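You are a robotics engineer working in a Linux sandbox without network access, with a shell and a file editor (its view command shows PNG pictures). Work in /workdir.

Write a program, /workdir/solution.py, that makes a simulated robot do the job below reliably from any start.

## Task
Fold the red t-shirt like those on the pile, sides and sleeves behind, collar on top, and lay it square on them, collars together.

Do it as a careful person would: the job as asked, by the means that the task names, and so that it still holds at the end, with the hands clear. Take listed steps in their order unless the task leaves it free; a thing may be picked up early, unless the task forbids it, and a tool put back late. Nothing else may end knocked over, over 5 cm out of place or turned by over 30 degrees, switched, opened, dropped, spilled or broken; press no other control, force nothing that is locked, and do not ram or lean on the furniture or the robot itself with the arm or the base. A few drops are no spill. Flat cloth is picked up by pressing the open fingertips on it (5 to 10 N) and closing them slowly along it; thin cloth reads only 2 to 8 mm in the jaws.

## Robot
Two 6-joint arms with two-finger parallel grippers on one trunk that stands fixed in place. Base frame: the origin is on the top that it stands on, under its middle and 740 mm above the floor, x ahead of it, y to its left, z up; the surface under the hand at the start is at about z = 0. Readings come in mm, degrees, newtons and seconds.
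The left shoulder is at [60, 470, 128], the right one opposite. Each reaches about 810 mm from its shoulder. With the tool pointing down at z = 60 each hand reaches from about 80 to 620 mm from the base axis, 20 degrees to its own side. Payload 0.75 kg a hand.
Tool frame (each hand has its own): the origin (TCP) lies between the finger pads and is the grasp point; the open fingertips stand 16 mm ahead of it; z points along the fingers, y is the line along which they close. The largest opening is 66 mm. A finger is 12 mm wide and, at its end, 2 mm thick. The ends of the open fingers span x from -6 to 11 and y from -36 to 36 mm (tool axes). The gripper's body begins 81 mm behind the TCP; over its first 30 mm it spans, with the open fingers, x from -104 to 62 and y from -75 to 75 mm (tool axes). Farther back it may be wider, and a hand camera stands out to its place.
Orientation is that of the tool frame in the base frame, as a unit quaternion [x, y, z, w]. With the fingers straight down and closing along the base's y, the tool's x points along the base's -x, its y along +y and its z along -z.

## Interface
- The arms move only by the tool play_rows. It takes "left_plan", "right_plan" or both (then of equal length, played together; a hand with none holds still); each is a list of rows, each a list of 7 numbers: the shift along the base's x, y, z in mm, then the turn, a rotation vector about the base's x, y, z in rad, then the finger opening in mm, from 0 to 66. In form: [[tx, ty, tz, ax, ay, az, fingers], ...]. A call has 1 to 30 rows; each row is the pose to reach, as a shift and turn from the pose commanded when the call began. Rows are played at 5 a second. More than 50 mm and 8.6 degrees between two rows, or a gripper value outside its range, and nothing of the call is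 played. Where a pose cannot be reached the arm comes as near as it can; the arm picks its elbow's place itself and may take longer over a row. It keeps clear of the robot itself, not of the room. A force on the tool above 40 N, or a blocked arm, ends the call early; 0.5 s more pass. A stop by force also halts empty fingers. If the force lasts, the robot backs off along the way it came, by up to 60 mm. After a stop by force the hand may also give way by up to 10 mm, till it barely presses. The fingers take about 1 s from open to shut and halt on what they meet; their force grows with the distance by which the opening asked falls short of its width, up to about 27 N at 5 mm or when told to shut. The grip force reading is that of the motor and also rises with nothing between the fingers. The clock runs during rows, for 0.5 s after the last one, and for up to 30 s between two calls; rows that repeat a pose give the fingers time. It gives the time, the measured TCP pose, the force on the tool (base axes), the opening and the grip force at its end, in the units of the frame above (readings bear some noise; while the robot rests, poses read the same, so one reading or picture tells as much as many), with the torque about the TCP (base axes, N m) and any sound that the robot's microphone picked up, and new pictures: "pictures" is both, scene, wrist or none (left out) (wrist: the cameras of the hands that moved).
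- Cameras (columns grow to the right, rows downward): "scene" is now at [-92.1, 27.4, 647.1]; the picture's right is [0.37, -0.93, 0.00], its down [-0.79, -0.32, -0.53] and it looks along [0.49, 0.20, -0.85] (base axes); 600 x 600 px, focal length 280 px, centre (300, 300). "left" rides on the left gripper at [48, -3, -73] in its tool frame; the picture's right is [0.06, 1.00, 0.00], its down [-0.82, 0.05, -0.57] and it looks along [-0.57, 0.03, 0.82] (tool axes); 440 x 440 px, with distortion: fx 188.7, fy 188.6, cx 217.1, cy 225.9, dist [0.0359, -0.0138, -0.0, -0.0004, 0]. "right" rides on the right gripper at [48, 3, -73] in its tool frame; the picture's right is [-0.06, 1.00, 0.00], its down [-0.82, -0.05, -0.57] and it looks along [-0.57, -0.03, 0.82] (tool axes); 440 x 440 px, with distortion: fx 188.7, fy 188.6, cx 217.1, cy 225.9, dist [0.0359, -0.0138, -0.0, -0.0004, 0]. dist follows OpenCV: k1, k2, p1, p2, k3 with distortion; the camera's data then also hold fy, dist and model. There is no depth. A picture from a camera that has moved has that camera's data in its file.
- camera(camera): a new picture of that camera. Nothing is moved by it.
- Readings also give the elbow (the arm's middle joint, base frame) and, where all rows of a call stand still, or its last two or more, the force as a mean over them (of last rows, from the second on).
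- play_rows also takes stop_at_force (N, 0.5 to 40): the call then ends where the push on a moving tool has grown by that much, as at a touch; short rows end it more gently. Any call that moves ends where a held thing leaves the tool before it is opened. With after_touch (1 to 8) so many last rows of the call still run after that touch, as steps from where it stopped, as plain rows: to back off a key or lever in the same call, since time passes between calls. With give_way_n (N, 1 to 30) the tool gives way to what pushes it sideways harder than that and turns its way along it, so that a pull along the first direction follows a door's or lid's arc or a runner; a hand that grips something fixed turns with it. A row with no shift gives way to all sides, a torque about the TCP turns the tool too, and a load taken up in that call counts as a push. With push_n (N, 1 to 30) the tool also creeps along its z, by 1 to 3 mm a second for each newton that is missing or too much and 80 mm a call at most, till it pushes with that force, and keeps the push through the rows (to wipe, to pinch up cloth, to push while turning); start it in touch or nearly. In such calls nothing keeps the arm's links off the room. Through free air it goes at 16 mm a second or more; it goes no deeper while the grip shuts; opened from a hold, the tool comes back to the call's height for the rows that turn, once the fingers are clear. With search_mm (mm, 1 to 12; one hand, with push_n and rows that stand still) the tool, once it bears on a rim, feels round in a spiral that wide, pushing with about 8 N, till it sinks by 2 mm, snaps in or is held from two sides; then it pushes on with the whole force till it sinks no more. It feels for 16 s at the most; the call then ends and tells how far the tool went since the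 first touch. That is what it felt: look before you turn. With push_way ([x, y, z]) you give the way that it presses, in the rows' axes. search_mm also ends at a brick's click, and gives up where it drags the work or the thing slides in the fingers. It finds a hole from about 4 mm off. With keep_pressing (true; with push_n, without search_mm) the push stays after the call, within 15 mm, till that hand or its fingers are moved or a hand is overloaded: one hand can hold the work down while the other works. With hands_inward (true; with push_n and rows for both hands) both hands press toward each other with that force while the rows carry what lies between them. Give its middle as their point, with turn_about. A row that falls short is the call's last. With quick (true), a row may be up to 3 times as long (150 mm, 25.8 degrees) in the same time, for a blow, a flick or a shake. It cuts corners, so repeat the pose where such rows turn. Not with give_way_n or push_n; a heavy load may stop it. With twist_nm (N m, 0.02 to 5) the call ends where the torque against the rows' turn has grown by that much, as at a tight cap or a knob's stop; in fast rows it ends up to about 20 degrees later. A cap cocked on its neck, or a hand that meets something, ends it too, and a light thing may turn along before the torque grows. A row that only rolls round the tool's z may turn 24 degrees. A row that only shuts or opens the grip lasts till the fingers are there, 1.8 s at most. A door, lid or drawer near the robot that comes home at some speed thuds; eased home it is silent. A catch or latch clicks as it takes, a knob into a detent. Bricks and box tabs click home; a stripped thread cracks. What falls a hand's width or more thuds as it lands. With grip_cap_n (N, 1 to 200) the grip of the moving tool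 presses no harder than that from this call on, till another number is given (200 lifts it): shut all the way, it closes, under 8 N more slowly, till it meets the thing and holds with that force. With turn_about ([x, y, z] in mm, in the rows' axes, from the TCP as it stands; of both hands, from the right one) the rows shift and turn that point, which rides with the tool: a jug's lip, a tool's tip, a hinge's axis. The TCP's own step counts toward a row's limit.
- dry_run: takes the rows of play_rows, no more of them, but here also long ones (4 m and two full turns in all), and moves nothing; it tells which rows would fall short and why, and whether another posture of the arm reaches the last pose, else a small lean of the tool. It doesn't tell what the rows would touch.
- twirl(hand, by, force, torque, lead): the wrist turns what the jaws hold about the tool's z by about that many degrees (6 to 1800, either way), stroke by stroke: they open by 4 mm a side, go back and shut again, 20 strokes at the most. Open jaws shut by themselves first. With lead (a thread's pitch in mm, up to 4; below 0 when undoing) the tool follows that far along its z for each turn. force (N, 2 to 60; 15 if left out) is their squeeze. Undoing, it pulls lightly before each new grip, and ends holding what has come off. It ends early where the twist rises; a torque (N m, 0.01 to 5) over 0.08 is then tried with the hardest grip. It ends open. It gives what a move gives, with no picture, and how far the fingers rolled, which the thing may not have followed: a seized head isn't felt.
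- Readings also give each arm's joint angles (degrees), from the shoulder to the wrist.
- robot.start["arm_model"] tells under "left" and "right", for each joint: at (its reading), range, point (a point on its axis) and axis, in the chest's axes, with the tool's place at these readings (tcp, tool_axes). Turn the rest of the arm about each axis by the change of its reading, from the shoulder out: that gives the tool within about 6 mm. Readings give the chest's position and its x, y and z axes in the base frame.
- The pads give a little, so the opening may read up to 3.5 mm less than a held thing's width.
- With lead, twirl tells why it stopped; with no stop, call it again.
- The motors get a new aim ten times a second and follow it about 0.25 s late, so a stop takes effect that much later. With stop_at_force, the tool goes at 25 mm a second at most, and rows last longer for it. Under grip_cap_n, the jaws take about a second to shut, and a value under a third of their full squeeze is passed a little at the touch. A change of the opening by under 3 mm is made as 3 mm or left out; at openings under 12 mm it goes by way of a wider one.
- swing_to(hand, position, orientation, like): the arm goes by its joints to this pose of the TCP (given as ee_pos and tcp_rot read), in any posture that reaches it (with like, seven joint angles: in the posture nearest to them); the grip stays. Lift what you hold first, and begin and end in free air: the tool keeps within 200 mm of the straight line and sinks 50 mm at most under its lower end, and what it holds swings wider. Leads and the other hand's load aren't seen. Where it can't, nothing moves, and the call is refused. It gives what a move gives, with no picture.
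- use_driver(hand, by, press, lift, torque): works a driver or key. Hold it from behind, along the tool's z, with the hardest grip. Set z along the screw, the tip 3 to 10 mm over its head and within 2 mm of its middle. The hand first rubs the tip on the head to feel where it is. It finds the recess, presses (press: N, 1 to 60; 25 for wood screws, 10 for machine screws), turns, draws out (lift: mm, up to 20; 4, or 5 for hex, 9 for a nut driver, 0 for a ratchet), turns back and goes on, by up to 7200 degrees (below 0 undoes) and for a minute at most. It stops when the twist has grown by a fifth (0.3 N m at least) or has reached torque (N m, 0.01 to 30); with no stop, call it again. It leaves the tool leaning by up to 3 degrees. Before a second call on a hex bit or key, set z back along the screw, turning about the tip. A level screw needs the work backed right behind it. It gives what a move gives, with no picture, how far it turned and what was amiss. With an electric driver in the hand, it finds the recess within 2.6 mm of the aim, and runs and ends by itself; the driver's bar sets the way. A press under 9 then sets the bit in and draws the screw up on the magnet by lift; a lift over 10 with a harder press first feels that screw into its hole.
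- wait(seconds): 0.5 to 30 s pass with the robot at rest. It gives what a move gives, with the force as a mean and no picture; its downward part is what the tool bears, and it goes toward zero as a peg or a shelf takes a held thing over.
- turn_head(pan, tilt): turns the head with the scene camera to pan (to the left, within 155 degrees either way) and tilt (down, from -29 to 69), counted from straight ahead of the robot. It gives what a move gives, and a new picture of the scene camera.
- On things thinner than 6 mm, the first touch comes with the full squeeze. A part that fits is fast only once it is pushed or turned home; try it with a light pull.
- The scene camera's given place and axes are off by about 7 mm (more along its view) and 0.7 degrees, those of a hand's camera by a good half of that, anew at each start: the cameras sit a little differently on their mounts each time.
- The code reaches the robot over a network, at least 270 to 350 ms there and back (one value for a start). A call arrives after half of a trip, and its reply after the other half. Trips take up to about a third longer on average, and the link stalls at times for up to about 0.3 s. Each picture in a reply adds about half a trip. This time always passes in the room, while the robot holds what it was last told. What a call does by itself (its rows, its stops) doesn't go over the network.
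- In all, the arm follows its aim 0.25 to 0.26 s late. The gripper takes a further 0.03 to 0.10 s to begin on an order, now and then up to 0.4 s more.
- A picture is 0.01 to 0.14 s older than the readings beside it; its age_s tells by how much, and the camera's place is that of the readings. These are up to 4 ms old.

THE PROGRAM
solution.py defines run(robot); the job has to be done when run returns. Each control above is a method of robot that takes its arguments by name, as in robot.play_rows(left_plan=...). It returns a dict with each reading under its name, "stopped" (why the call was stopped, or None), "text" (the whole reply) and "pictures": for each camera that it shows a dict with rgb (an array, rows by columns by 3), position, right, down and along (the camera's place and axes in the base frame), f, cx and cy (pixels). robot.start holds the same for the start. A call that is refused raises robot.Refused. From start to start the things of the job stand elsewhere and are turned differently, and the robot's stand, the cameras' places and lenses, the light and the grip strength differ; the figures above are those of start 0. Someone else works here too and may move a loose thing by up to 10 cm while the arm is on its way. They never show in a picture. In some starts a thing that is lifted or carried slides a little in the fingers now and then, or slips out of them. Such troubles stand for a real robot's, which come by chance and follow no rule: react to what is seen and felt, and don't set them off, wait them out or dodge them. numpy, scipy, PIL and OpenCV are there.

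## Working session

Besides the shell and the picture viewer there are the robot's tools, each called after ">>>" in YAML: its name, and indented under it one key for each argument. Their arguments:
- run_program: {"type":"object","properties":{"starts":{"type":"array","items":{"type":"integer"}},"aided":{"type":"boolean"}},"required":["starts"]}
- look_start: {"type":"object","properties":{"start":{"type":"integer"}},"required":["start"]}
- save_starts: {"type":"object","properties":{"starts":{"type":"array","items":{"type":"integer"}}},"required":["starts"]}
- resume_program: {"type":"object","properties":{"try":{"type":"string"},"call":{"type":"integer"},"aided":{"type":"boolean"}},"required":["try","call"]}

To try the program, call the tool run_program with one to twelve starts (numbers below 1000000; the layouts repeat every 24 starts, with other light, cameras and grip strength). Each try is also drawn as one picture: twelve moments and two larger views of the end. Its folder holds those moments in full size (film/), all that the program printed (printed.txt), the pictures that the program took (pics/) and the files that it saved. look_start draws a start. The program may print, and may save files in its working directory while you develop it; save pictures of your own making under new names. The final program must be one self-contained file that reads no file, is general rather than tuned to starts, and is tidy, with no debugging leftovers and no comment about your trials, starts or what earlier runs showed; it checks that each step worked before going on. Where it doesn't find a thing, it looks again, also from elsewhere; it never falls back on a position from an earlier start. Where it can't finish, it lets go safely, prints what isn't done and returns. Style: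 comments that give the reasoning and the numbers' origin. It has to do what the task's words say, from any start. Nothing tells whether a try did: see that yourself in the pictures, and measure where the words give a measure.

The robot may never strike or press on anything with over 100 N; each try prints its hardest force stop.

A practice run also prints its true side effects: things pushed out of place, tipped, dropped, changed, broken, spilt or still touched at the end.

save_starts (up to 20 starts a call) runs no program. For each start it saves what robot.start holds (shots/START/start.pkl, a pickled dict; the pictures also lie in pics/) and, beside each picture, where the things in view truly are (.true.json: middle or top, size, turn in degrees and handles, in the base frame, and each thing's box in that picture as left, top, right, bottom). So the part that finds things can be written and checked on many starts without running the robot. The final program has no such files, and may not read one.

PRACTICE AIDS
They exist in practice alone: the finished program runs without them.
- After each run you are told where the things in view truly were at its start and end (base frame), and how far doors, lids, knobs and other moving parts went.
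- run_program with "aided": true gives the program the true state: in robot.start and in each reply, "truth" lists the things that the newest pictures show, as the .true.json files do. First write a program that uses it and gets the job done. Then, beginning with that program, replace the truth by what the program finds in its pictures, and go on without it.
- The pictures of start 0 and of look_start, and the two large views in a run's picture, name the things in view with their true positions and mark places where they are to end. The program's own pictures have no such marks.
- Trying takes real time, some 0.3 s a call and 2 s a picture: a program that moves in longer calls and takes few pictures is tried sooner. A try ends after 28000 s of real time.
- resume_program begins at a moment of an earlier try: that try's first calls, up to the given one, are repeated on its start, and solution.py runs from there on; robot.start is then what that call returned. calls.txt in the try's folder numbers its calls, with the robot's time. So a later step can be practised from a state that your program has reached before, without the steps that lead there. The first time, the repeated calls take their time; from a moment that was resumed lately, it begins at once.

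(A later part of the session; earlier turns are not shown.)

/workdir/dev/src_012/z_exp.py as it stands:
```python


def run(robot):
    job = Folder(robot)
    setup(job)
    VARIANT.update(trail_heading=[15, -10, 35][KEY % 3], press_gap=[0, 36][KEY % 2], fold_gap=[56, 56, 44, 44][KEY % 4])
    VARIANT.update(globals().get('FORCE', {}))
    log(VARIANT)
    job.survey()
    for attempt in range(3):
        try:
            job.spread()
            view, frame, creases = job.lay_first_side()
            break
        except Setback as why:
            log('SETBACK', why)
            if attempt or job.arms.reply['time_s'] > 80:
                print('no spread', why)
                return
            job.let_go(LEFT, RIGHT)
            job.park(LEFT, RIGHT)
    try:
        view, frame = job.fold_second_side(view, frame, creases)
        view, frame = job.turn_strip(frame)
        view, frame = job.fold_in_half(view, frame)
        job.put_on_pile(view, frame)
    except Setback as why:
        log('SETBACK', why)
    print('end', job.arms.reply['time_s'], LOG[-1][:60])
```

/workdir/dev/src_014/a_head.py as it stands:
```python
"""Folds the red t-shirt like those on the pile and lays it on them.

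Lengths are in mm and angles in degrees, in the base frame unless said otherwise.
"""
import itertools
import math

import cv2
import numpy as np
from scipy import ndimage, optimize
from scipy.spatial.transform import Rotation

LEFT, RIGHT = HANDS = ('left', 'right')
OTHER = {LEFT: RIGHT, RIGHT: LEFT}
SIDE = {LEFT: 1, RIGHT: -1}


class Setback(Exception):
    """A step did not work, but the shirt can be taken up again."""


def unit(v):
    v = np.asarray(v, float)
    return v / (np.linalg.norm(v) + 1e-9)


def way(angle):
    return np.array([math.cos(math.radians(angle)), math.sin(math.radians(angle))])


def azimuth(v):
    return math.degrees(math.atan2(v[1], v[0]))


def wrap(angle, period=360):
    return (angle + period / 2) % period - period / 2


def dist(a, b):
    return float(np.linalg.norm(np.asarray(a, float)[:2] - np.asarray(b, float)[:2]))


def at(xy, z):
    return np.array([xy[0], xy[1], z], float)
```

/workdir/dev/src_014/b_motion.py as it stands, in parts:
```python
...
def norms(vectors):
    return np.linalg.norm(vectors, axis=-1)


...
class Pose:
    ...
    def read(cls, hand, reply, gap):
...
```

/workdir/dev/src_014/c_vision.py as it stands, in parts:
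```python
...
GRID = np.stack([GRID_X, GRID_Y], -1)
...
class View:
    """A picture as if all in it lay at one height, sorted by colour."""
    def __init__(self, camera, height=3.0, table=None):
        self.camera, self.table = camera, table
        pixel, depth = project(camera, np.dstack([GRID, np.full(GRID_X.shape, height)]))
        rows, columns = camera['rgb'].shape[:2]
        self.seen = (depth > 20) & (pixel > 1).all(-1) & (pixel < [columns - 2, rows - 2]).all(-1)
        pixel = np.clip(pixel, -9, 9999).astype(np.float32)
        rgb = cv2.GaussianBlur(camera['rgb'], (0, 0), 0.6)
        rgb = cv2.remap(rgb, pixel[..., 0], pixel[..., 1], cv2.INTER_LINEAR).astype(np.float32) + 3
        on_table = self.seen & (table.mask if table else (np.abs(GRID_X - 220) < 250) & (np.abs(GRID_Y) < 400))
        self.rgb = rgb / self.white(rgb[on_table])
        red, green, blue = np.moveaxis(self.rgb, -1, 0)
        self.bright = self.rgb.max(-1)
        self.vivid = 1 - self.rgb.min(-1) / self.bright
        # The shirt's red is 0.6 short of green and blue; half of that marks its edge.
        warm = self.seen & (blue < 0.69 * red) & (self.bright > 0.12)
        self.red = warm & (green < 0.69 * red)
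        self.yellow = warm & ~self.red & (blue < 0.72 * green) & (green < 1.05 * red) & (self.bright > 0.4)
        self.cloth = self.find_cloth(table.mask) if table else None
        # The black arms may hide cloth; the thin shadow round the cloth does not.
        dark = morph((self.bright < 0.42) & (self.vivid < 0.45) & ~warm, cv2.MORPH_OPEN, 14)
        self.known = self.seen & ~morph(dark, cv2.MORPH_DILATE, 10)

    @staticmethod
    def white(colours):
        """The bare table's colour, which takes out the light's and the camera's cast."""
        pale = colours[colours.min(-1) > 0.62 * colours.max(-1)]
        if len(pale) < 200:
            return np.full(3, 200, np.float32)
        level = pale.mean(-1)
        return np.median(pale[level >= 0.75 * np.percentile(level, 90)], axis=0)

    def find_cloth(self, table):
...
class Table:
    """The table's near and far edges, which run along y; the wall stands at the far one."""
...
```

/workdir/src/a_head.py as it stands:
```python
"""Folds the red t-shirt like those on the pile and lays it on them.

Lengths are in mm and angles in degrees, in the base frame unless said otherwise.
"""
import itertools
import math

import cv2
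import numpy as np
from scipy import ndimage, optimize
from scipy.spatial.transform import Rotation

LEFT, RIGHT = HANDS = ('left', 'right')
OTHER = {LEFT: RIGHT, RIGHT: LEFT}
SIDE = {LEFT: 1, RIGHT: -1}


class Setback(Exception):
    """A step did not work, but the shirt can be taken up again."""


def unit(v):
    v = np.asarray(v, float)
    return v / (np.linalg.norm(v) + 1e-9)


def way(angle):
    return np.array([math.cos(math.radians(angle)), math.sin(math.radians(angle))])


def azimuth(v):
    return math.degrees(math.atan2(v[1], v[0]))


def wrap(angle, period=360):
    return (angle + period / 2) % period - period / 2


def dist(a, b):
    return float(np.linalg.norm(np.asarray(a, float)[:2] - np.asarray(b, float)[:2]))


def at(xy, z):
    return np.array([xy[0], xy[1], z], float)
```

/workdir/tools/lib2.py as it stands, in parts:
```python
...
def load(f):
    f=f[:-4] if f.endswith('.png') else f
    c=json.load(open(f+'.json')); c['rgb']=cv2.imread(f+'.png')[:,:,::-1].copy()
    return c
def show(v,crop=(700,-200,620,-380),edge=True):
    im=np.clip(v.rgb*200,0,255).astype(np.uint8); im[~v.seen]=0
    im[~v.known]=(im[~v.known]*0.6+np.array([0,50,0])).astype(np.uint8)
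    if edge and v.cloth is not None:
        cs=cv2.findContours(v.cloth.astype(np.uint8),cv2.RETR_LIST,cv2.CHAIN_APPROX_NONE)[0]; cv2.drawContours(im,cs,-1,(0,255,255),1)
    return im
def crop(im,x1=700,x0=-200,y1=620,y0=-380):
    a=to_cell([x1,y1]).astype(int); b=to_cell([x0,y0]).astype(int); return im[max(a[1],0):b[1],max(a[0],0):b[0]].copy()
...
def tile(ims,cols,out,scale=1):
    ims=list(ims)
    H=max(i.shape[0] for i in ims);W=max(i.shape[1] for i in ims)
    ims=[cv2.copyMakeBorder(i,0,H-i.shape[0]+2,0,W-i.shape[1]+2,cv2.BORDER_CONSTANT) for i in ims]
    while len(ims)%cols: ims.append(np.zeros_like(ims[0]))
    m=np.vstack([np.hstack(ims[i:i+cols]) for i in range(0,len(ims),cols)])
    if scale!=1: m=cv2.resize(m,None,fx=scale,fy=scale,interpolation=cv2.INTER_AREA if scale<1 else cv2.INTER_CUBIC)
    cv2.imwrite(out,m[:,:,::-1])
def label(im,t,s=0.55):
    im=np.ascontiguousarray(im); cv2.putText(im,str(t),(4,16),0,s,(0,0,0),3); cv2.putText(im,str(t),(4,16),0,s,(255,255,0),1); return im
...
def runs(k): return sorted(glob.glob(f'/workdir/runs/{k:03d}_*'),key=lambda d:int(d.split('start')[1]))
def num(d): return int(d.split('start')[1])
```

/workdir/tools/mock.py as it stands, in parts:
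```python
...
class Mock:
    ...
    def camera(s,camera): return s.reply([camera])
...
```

```bash
cd /workdir && cat src/y_debug.py src/z_exp.py tools/build.sh tools/lib2.py
```

```text
import time
LOG, T0, JOB, KEY, VARIANT, SNAPS = [], time.time(), None, 0, {}, [0]
def log(*a):
    line = ' '.join(str(x) for x in a)
    if JOB: line = '%5.1f #%d ' % (JOB.arms.reply['time_s'], JOB.calls) + line
    LOG.append(line)
    if JOB:
        with open('log.txt', 'a') as f: f.write(line + '\n')
def V(name, default):
    return VARIANT.get(name, default)
def state(job, tag, *hands):
    r = job.arms.reply
    t = [t for t in r.get('truth') or [] if t['name'].startswith('red')]
    log(tag, 'real %.0f' % (time.time() - T0), *['%s %s F%s w%s/%s' % (h[0], job.place_of(h).round(), np.round(r[h + '_force']), r[h + '_grip_width'], r[h + '_finger_force']) for h in hands],
        *([np.array(t[0]['own_corners']).astype(int).tolist(), t[0]['neck'], t[0]['top_z']] if t and tag.split()[0] not in ('pinched',) else []))
    t = [t for t in r.get('truth') or [] if t['name'].startswith('folded blue')]
    if t:
        now = np.r_[t[0]['centre'][:2], t[0]['yaw']]
        if PILES and np.abs(now - PILES[-1]).max() > 1.5: log('PILE MOVED', now - PILES[-1], 'at', tag)
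        PILES.append(now)
PILES = []
def _save(tag, im):
    SNAPS[0] += 1
    if JOB: cv2.imwrite('snap_%03d_%s.jpg' % (SNAPS[0], tag), np.ascontiguousarray(im[:, :, ::-1]), [cv2.IMWRITE_JPEG_QUALITY, 92])
def _draw(view, poly=None, dots=()):
    im = np.clip(view.rgb ** 0.8 * 200, 0, 255).astype(np.uint8); im[~view.seen] = 0
    if poly is not None:
        for p in resample(poly, 10): cv2.circle(im, tuple(int(v) for v in to_cell(p).round()), 0, (0, 255, 0), 1)
    for p in dots: cv2.circle(im, tuple(int(v) for v in to_cell(p).round()), 2, (0, 255, 255), -1)
    return im
def _crop(im, x1, x0, y1, y0):
    a, b = to_cell([x1, y1]).astype(int), to_cell([x0, y0]).astype(int)
    return im[max(a[1], 0):b[1], max(a[0], 0):b[0]]
def snap(tag, view, poly=None, dots=(), box=(620, 20, 540, -200), around=None):
    if around is not None: box = (around[0] + 160, around[0] - 160, around[1] + 160, around[1] - 160)
    _save(tag, _crop(_draw(view, poly, dots), *box))
def snap_wrist(job):
    _save('wrist', job.robot.camera(camera='right')['pictures']['right']['rgb'])
def snap_raw(tag, camera):
    _save('raw' + tag, camera['rgb'][90:480, 110:520])
def snap_pinch(view, close, grip, pose, shift):
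    ends = lambda c: [c + s * grip.gap / 2 * way(pose.yaw + 90) for s in (-1, 1)]
    cut = lambda im, c: cv2.getRectSubPix(im, (110, 110), tuple(float(v) for v in to_cell(c)))
    c = grip.spot + (0 if shift is None else shift)
    _save('pinch' + pose.hand[0], np.vstack([cut(_draw(view, dots=ends(grip.spot)), grip.spot), cut(_draw(close, dots=ends(c)), c)]))
class Counted:
    def __init__(s, robot, job): s.robot, s.job, s.start, s.Refused = robot, job, robot.start, robot.Refused
    def __getattr__(s, name):
        def call(**kw):
            r = getattr(s.robot, name)(**kw); s.job.calls += 1
            with open('texts.txt', 'a') as f: f.write('--- %d %s\n%s\n' % (s.job.calls, name, '\n'.join(l for l in r['text'].split('\n') if not l.startswith(('left_', 'right_', 'chest', 'head', 'time_s')))[:600]))
            return r
        return call
def setup(job):
    global JOB, KEY
    JOB = job; job.calls = 0
    job.robot = job.arms.robot = Counted(job.robot, job)
    t = [t for t in job.robot.start.get('truth') or [] if t['name'].startswith('red')]
    if t:
        n = min(range(24), key=lambda n: dist(HEAPS[n], t[0]['centre']))
        KEY = ORDER.index(n) if n in ORDER else n
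        log('layout', n, 'key', KEY)
ORDER = [0, 1, 3, 4, 6, 7, 8, 9, 10, 13, 16, 17]
HEAPS = [[222, 184], [90, 149], [51, 211], [169, 197], [93, 211], [141, 243], [129, 221], [105, 160], [74, 167], [22, 209], [144, 50], [174, 90], [120, 107], [56, 166], [110, 143], [112, 170], [15, 179], [243, 183], [92, 149], [81, 205], [12, 156], [101, 155], [152, 136], [85, 159]]


MAX_ATTEMPTS, MAX_SECONDS = 3, 260


def run(robot):
    job = Folder(robot)
    setup(job)
    VARIANT.update(firm=[0, 200, 30][KEY % 3], final_lean=[35, 50][KEY % 2], bite=[30, 30, 24, 24][KEY % 4], fold_gap=[44, 44, 38, 38][KEY % 4])
    VARIANT.update(globals().get('FORCE', {}))
    log(VARIANT)
    job.survey()
    for attempt in range(MAX_ATTEMPTS):
        try:
            job.fold()
            print('done', job.arms.reply['time_s'], attempt)
            return
        except Setback as why:
            log('SETBACK', why)
            print(why, end='; ')
            job.put_down()
            if job.arms.reply['time_s'] > MAX_SECONDS:
                break
    print('NOT DONE')
#!/bin/bash
cd /workdir; cat src/[a-y]_*.py src/${1:-z_exp.py} > solution.py; python3 -m py_compile solution.py && echo built
import json,glob,sys,os,pickle
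def log(*a): print(*a)
for _f in sorted(glob.glob('/workdir/src/[a-y]_*.py')): exec(compile(open(_f).read(),_f,'exec'))
def load(f):
    f=f[:-4] if f.endswith('.png') else f
    c=json.load(open(f+'.json')); c['rgb']=cv2.imread(f+'.png')[:,:,::-1].copy()
    return c
def show(v,crop=(700,-200,620,-380),edge=True):
    im=np.clip(v.rgb*200,0,255).astype(np.uint8); im[~v.seen]=0
    im[~v.known]=(im[~v.known]*0.6+np.array([0,50,0])).astype(np.uint8)
    if edge and v.cloth is not None:
        cs=cv2.findContours(v.cloth.astype(np.uint8),cv2.RETR_LIST,cv2.CHAIN_APPROX_NONE)[0]; cv2.drawContours(im,cs,-1,(0,255,255),1)
    return im
def crop(im,x1=700,x0=-200,y1=620,y0=-380):
    a=to_cell([x1,y1]).astype(int); b=to_cell([x0,y0]).astype(int); return im[max(a[1],0):b[1],max(a[0],0):b[0]].copy()
def dot(im,p,col=(255,255,0),r=3): cv2.circle(im,tuple(to_cell(p).round().astype(int)),r,col,-1)
def line(im,P,col=(0,255,0),closed=False): cv2.polylines(im,[np.round(16*to_cell(np.array(P,float))).astype(np.int32)],closed,col,1,cv2.LINE_AA,4)
def tile(ims,cols,out,scale=1):
    ims=list(ims)
    H=max(i.shape[0] for i in ims);W=max(i.shape[1] for i in ims)
    ims=[cv2.copyMakeBorder(i,0,H-i.shape[0]+2,0,W-i.shape[1]+2,cv2.BORDER_CONSTANT) for i in ims]
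    while len(ims)%cols: ims.append(np.zeros_like(ims[0]))
    m=np.vstack([np.hstack(ims[i:i+cols]) for i in range(0,len(ims),cols)])
    if scale!=1: m=cv2.resize(m,None,fx=scale,fy=scale,interpolation=cv2.INTER_AREA if scale<1 else cv2.INTER_CUBIC)
    cv2.imwrite(out,m[:,:,::-1])
def label(im,t,s=0.55):
    im=np.ascontiguousarray(im); cv2.putText(im,str(t),(4,16),0,s,(0,0,0),3); cv2.putText(im,str(t),(4,16),0,s,(255,255,0),1); return im
def truth_of(n):
    T={}
    for m in [k for k in map(int,os.listdir('/workdir/shots')) if k%24==n%24]:
        for g in glob.glob(f'/workdir/shots/{m}/pics/*.true.json'):
            for t in json.load(open(g))['things']: T[t['name']]=t
    return T
def runs(k): return sorted(glob.glob(f'/workdir/runs/{k:03d}_*'),key=lambda d:int(d.split('start')[1]))
def num(d): return int(d.split('start')[1])
```

```bash
cd /workdir && python3 - <<'EOF'
import re
p='src/c_vision.py'; s=open(p).read()
s=s.replace("""        self.rgb = rgb / self.white(rgb[on_table])
""","""        # Seen at a low angle the cloth shines pale, so only what lies below the camera counts.
        below = norms(GRID - camera['position'][:2]) < 1.6 * (camera['position'][2] - height)
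        self.rgb = rgb / self.white(rgb[on_table & below], rgb[on_table])
""")
s=s.replace("""    def white(colours):
        \"\"\"The bare table's colour, which takes out the light's and the camera's cast.\"\"\"
        pale = colours[colours.min(-1) > 0.62 * colours.max(-1)]
        if len(pale) < 200:
            return np.full(3, 200, np.float32)
        level = pale.mean(-1)
        return np.median(pale[level >= 0.75 * np.percentile(level, 90)], axis=0)
""","""    def white(*samples):
        \"\"\"The bare table's colour, which takes out the light's and the camera's cast.\"\"\"
        for colours in samples:
            pale = colours[(colours.min(-1) > 0.62 * colours.max(-1)) & (colours.min(-1) > 70)]
            if len(pale) > 200:
                level = pale.min(-1)
                return np.median(pale[level >= 0.75 * np.percentile(level, 97)], axis=0)
        return np.full(3, 200, np.float32)
""")
open(p,'w').write(s)
EOF
cat > /tmp/t1.py <<'EOF'
exec(open('/workdir/tools/lib2.py').read())
import importlib.util
old={}
exec(open('/workdir/dev/src_014/a_head.py').read()+open('/workdir/dev/src_014/b_motion.py').read()+open('/workdir/dev/src_014/c_vision.py').read(),old)
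class T: pass
rows=[]
for d in runs(14):
    sc=sorted(glob.glob(d+'/pics/*_scene.png'))
    table=Table(View(load(sc[1])))
    fs=sorted(glob.glob(d+'/pics/*_left.png')+glob.glob(d+'/pics/*_right.png'))
    for f in fs:
        c=load(f)
        if c['position'][2]>200: continue
        c['position']=np.array(c['position'])
        a=old['View'](c,3,table); b=View(c,3,table)
        m=a.seen&(a.rgb[...,0]>0.05)
        ratio=np.median(b.rgb[m]/a.rgb[m],axis=0)
        near=norms(GRID-c['position'][:2])<200
        ca,cb=(a.cloth&near).sum(),(b.cloth&near).sum()
        if np.abs(ratio-1).max()>0.06 or abs(ca-cb)>0.05*ca:
            print(f[len('/workdir/runs/'):],ratio.round(2),ca,cb,flush=True)
            p=c['position']
            rows.append(label(np.hstack([crop(show(v),p[0]+160,p[0]-160,p[1]+160,p[1]-160) for v in (a,b)]),'%s %s'%(num(d),os.path.basename(f)[:5])))
tile(rows[:24],4,'/workdir/out/a.png')
EOF
time python3 /tmp/t1.py
```

```text
014_start0/pics/009_right.png [1.22 1.21 1.22] 3903 3951
014_start0/pics/015_right.png [0.94 0.94 0.91] 7387 7393
014_start0/pics/021_left.png [0.87 0.81 0.86] 6175 6259
014_start0/pics/030_right.png [1.14 1.15 1.18] 3752 3753
014_start0/pics/049_right.png [1.16 1.18 1.22] 3830 3822
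014_start0/pics/052_right.png [1.06 1.07 1.08] 4084 4074
014_start0/pics/059_right.png [1.25 1.26 1.3 ] 4348 4341
014_start0/pics/061_right.png [1.24 1.25 1.28] 4149 4145
014_start1/pics/007_right.png [1.06 1.06 1.06] 4232 4243
014_start1/pics/013_right.png [0.96 0.95 0.93] 5988 6006
014_start1/pics/021_left.png [1.06 1.   1.  ] 6961 7223
014_start1/pics/041_right.png [1.13 1.12 1.12] 3251 3260
014_start1/pics/047_left.png [0.98 1.   0.94] 3989 3994
014_start1/pics/064_left.png [1.13 1.11 1.11] 2261 2330
014_start1/pics/082_right.png [0.96 0.95 0.94] 6518 6527
014_start1/pics/088_left.png [1.02 0.81 0.87] 2008 6496
014_start1/pics/091_left.png [1.09 1.08 1.08] 2693 2707
014_start4/pics/007_right.png [1.09 1.09 1.09] 3123 3140
014_start4/pics/013_right.png [0.94 0.94 0.93] 3722 3727
014_start4/pics/025_left.png [0.99 0.81 0.88] 2271 6149
014_start4/pics/051_left.png [0.93 0.95 0.96] 3432 3386
014_start4/pics/067_right.png [0.93 0.93 0.93] 4036 4037
014_start4/pics/085_right.png [0.92 0.92 0.92] 6220 6233
014_start5/pics/007_right.png [1.13 1.14 1.14] 3396 3398
014_start5/pics/013_right.png [0.8  0.78 0.71] 6154 6242
014_start5/pics/021_left.png [0.86 0.76 0.81] 6157 6507
014_start5/pics/054_right.png [0.94 0.94 0.94] 4359 4359
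014_start5/pics/061_right.png [1.09 1.09 1.12] 4508 4472
014_start5/pics/063_right.png [1.1  1.11 1.15] 4259 4251
014_start5/pics/084_left.png [1.1  1.09 1.11] 2790 2794
014_start5/pics/087_right.png [1.36 1.33 1.35] 4239 4303
014_start5/pics/094_right.png [0.94 0.92 0.92] 6939 6953
014_start7/pics/014_right.png [0.95 0.94 0.92] 6075 6089
014_start7/pics/022_left.png [1.12 1.07 1.08] 6469 6549
014_start7/pics/041_right.png [1.06 1.06 1.05] 3482 3480
014_start7/pics/060_right.png [0.89 0.9  0.89] 4176 4178
014_start7/pics/067_right.png [0.9  0.9  0.89] 3324 3329
014_start7/pics/074_right.png [0.93 0.93 0.92] 6512 6522
014_start7/pics/086_left.png [1.15 1.14 1.14] 2728 2736
014_start7/pics/096_right.png [0.92 0.92 0.91] 4169 4172
014_start7/pics/103_right.png [0.9  0.9  0.89] 4569 4577
014_start7/pics/108_right.png [0.9  0.89 0.88] 3198 3207
014_start9/pics/008_right.png [1.08 1.08 1.08] 3042 3051
014_start9/pics/039_right.png [1.24 1.22 1.23] 4072 4076
014_start9/pics/058_right.png [0.92 0.92 0.9 ] 4949 4955
014_start9/pics/082_right.png [1.33 1.33 1.34] 3735 3806
014_start10/pics/013_right.png [0.94 0.94 0.93] 4157 4158
014_start10/pics/027_left.png [1.07 1.05 1.05] 6805 6869
014_start10/pics/039_right.png [1.   1.07 0.93] 3597 3750
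014_start10/pics/057_left.png [1.07 1.06 1.05] 3513 3533
014_start10/pics/060_right.png [0.89 0.9  0.9 ] 4378 4339
014_start13/pics/007_right.png [1.13 1.12 1.12] 3189 3370
014_start13/pics/034_right.png [1.06 1.07 1.06] 4268 4267
014_start13/pics/068_right.png [1.12 1.08 1.09] 3710 3733
014_start13/pics/096_right.png [1.1  1.07 1.08] 4052 4055
014_start13/pics/116_right.png [0.94 0.94 0.92] 7541 7548
014_start14/pics/007_right.png [1.12 1.12 1.13] 3911 3906
014_start14/pics/013_right.png [0.92 0.92 0.9 ] 6510 6515
014_start14/pics/019_left.png [1.19 1.14 1.19] 7417 7784
014_start14/pics/048_right.png [1.07 1.08 1.09] 4456 4443
014_start14/pics/051_right.png [1.14 1.15 1.16] 4734 4734
014_start14/pics/058_right.png [1.06 1.07 1.06] 4170 4164
014_start17/pics/008_right.png [1.14 1.13 1.12] 3561 3590
014_start17/pics/022_right.png [1.06 1.06 1.06] 5837 5836
014_start17/pics/030_left.png [1.08 1.08 1.08] 1808 1810
014_start17/pics/034_right.png [1.15 1.16 1.15] 3747 3937
014_start17/pics/040_right.png [0.88 0.88 0.87] 4279 4282
014_start17/pics/048_right.png [0.94 0.94 0.92] 5511 5510
014_start17/pics/055_left.png [1.09 1.07 1.07] 6904 6934
014_start17/pics/067_left.png [1.02 1.06 0.93] 4203 4273
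014_start17/pics/078_right.png [1.11 1.12 1.13] 5657 5677
014_start17/pics/099_right.png [1.11 1.12 1.14] 5974 5997
014_start17/pics/104_right.png [1.08 1.08 1.1 ] 4596 4600
014_start20/pics/003_left.png [0.94 0.94 0.94] 3658 3655
014_start20/pics/035_right.png [0.99 1.04 0.92] 4089 4163
014_start20/pics/038_left.png [0.94 0.94 0.92] 3644 3654
014_start20/pics/053_right.png [0.9  0.91 0.91] 3680 3677
014_start20/pics/056_right.png [0.92 0.93 0.93] 3917 3892
014_start23/pics/015_right.png [0.94 0.94 0.93] 6198 6200
014_start23/pics/021_left.png [1.06 0.96 1.07] 6934 7357
014_start23/pics/048_right.png [0.95 0.98 0.92] 4345 4724
014_start23/pics/055_right.png [0.93 0.94 0.93] 5411 5407
real	0m43.766s
user	0m31.195s
sys	0m2.929s
```

View /workdir/out/a.png

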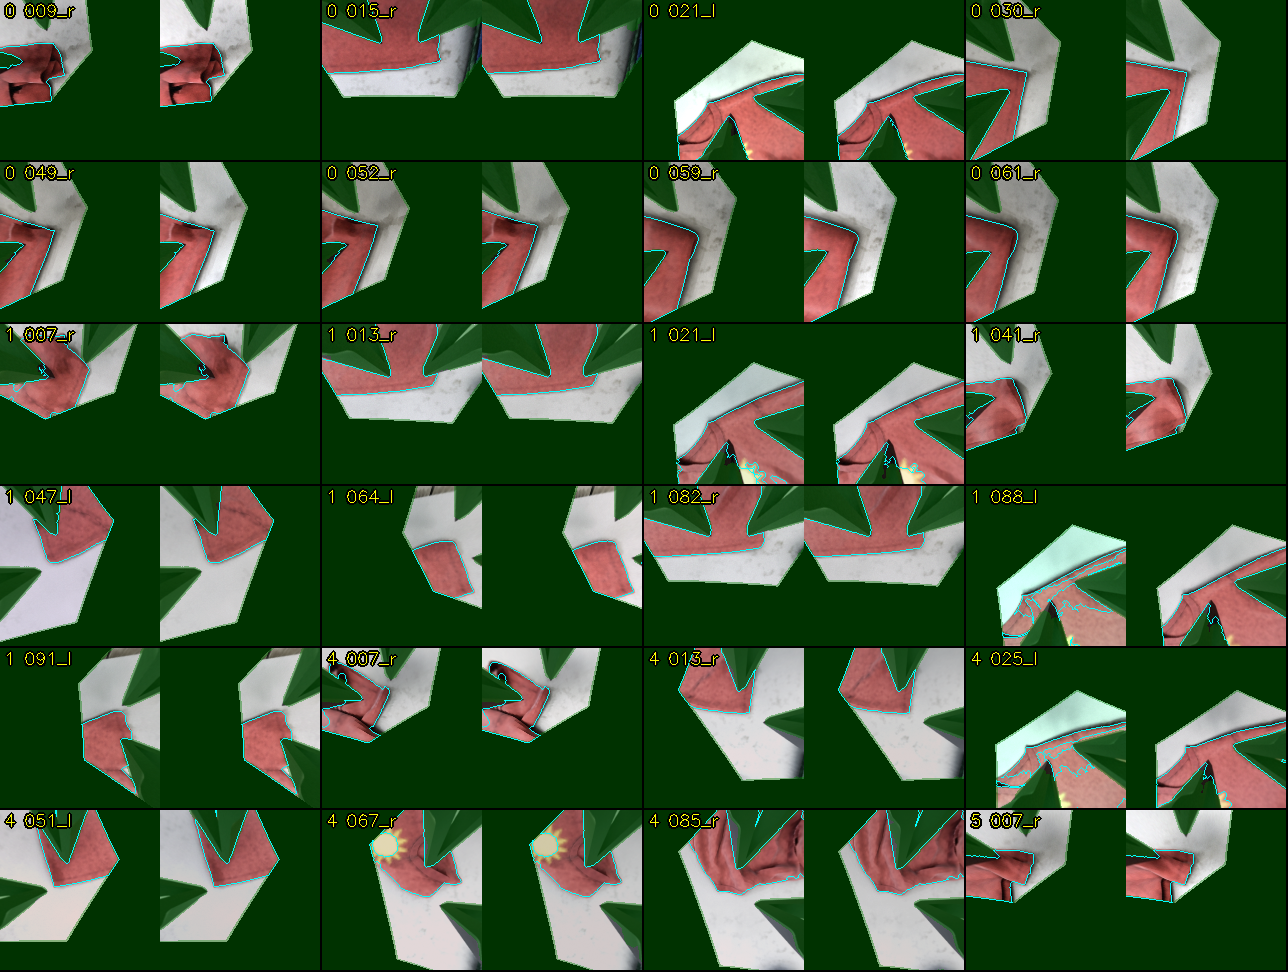

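```bash
cd /workdir && for d in runs/014_start*; do echo "== $d"; grep -E "see the (first|second|half)|final |usual" $d/log.txt | awk '{k=$4$5$6; if (k!=last) print; last=k}' | cut -c1-230 | sed 's/\.0//g'; done | head -90
```

```text
== runs/014_start0
 72.8 #23 see the first side [336. 426.] -96 from [352. 420.] -100 3.3 [[-81, -79, -83, -84, -87], [179, 238, 161, 156, 155]] [[16, 19, 8], [436, 433, 434]]
 97.9 #31 see the second side [361. 415.] -101 from [349. 424.] -96 4.7 [[-90, -84, -84, -82, -81], [86, 89, 92, 96, 90]] [[12, 17, 15], [430, 427, 425]]
136.8 #45 see the half fold [ 77. 137.] -11 from [ 72. 149.] -15 3.5 [[-94, -95, nan, nan, nan], [91, 89, nan, nan, nan]] [[8, 11, 3], [214, 217, 214]]
164 #54 final [[-100, -94, -84], [107, 99, 85]] [[4, -6, -10], [203, 205, 193]]
164 #55 usual [[-12, -14], [-3, 7]] utmost [[-4, 2], [-9, 11]]
== runs/014_start1
 81.1 #24 see the first side [242. 370.] -81 from [255. 366.] -80 4.9 [[-78, -77, -73, -68, -64], [179, 232, 165, 158, 156]] [[31, 27, 13], [422, 433, 432]]
== runs/014_start10
 97.2 #29 see the first side [229. 335.] -85 from [267. 347.] -92 4.3 [[-72, -73, -78, -78, -79], [180, 235, 160, 159, 157]] [[16, 17, 8], [432, 426, 427]]
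117.2 #37 see the second side [263. 331.] -89 from [242. 336.] -85 4.7 [[-89, -86, -86, -81, -81], [90, 91, 91, 94, 86]] [[7, 15, 16], [430, 424, 421]]
155.6 #51 see the half fold [95. 33.] -7 from [86. 32.] -5 3.5 [[-88, -88, nan, nan, nan], [97, 102, nan, nan, nan]] [[4, 13, 7], [216, 215, 212]]
183.8 #60 final [[-110, -93, -88], [111, 104, 103]] [[-9, -4, -10], [201, 205, 199]]
183.8 #61 usual [[-10, -14], [-4, 17]] utmost [[-1, 2], [-17, 4]]
== runs/014_start13
 77 #22 see the first side [180. 343.] -81 from [199. 342.] -80 3.2 [[-67, -62, -59, -52, -55], [178, 243, 163, 158, 157]] [[19, 18, 11], [212, 435, 435]]
== runs/014_start14
 73.7 #22 see the first side [329. 417.] -104 from [356. 414.] -108 3.8 [[-77, -75, -74, -74, -76], [182, 255, 163, 156, 156]] [[25, 23, 18], [440, 438, 435]]
103 #31 see the second side [341. 393.] -105 from [341. 414.] -104 3.8 [[-90, -86, -86, -84, -82], [90, 88, 84, 89, 87]] [[10, 13, 7], [424, 421, 420]]
141.9 #45 see the half fold [ 60. 136.] -13 from [ 66. 140.] -16 2 [[-89, -89, nan, nan, nan], [90, 86, nan, nan, nan]] [[15, 14, 6], [211, 216, 212]]
169.9 #54 final [[-86, -87, -78], [120, 110, 99]] [[-15, 0, -1], [187, 195, 196]]
169.9 #55 usual [[-11, -22], [2, 20]] utmost [[-7, 2], [-3, 11]]
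== runs/014_start17
174.8 #52 see the first side [339. 484.] -105 from [372. 478.] -108 7.5 [[-67, -74, -71, -64, -48], [179, 222, 205, 238, 163]] [[29, 31, 14], [326, 439, 424]]
== runs/014_start20
 84.7 #25 see the first side [171. 341.] -85 from [167. 334.] -80 3.7 [[-97, -86, -78, -73, -67], [203, 236, 160, 158, 155]] [[15, 17, 8], [422, 442, 437]]
105.7 #33 see the second side [178. 337.] -83 from [184. 342.] -85 1.6 [[-91, -84, -82, -83, -79], [89, 86, 82, 83, 74]] [[14, 15, 4], [440, 435, 434]]
144.8 #47 see the half fold [ 58. 178.] -39 from [ 57. 175.] -38 3.7 [[-98, -87, nan, nan, nan], [89, 93, nan, nan, nan]] [[-6, 17, 10], [213, 215, 215]]
174 #56 final [[-100, -100, -96], [103, 96, 91]] [[8, 17, 16], [218, 222, 217]]
174 #57 usual [[10, 2], [-10, 6]] utmost [[-1, 2], [-4, 9]]
== runs/014_start23
 87 #25 see the first side [208. 340.] -81 from [223. 350.] -80 4.5 [[-81, -75, -67, -60, -52], [189, 226, 166, 158, 153]] [[20, 20, 15], [313, 438, 431]]
== runs/014_start4
== runs/014_start5
 81.8 #24 see the first side [353. 500.] -108 from [373. 486.] -112 3.2 [[-74, -74, -76, -78, -80], [189, 235, 160, 158, 156]] [[16, 20, 10], [435, 435, 435]]
103.1 #32 see the second side [377. 490.] -110 from [366. 496.] -108 4.2 [[-82, -81, -81, -82, -82], [82, 80, 83, 80, 81]] [[21, 27, 20], [436, 433, 434]]
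143.2 #46 see the half fold [120. 218.] -22 from [116. 221.] -23 1.5 [[-88, -85, nan, nan, nan], [87, 88, nan, nan, nan]] [[4, 16, 10], [212, 216, 217]]
169.9 #55 final [[-86, -89, -97], [92, 76, 68]] [[-3, 4, -4], [197, 203, 194]]
169.9 #56 usual [[-4, -15], [-1, -16]] utmost [[-3, 2], [-6, 21]]
== runs/014_start7
 80.2 #24 see the first side [227. 350.] -86 from [267. 347.] -92 4.2 [[-62, -64, -67, -69, -73], [179, 244, 162, 159, 157]] [[51, 21, 16], [437, 433, 434]]
== runs/014_start9
 79.8 #24 see the first side [206. 347.] -79 from [223. 350.] -80 4.7 [[-82, -81, -74, -68, -60], [188, 240, 162, 160, 154]] [[26, 21, 8], [390, 434, 425]]
```

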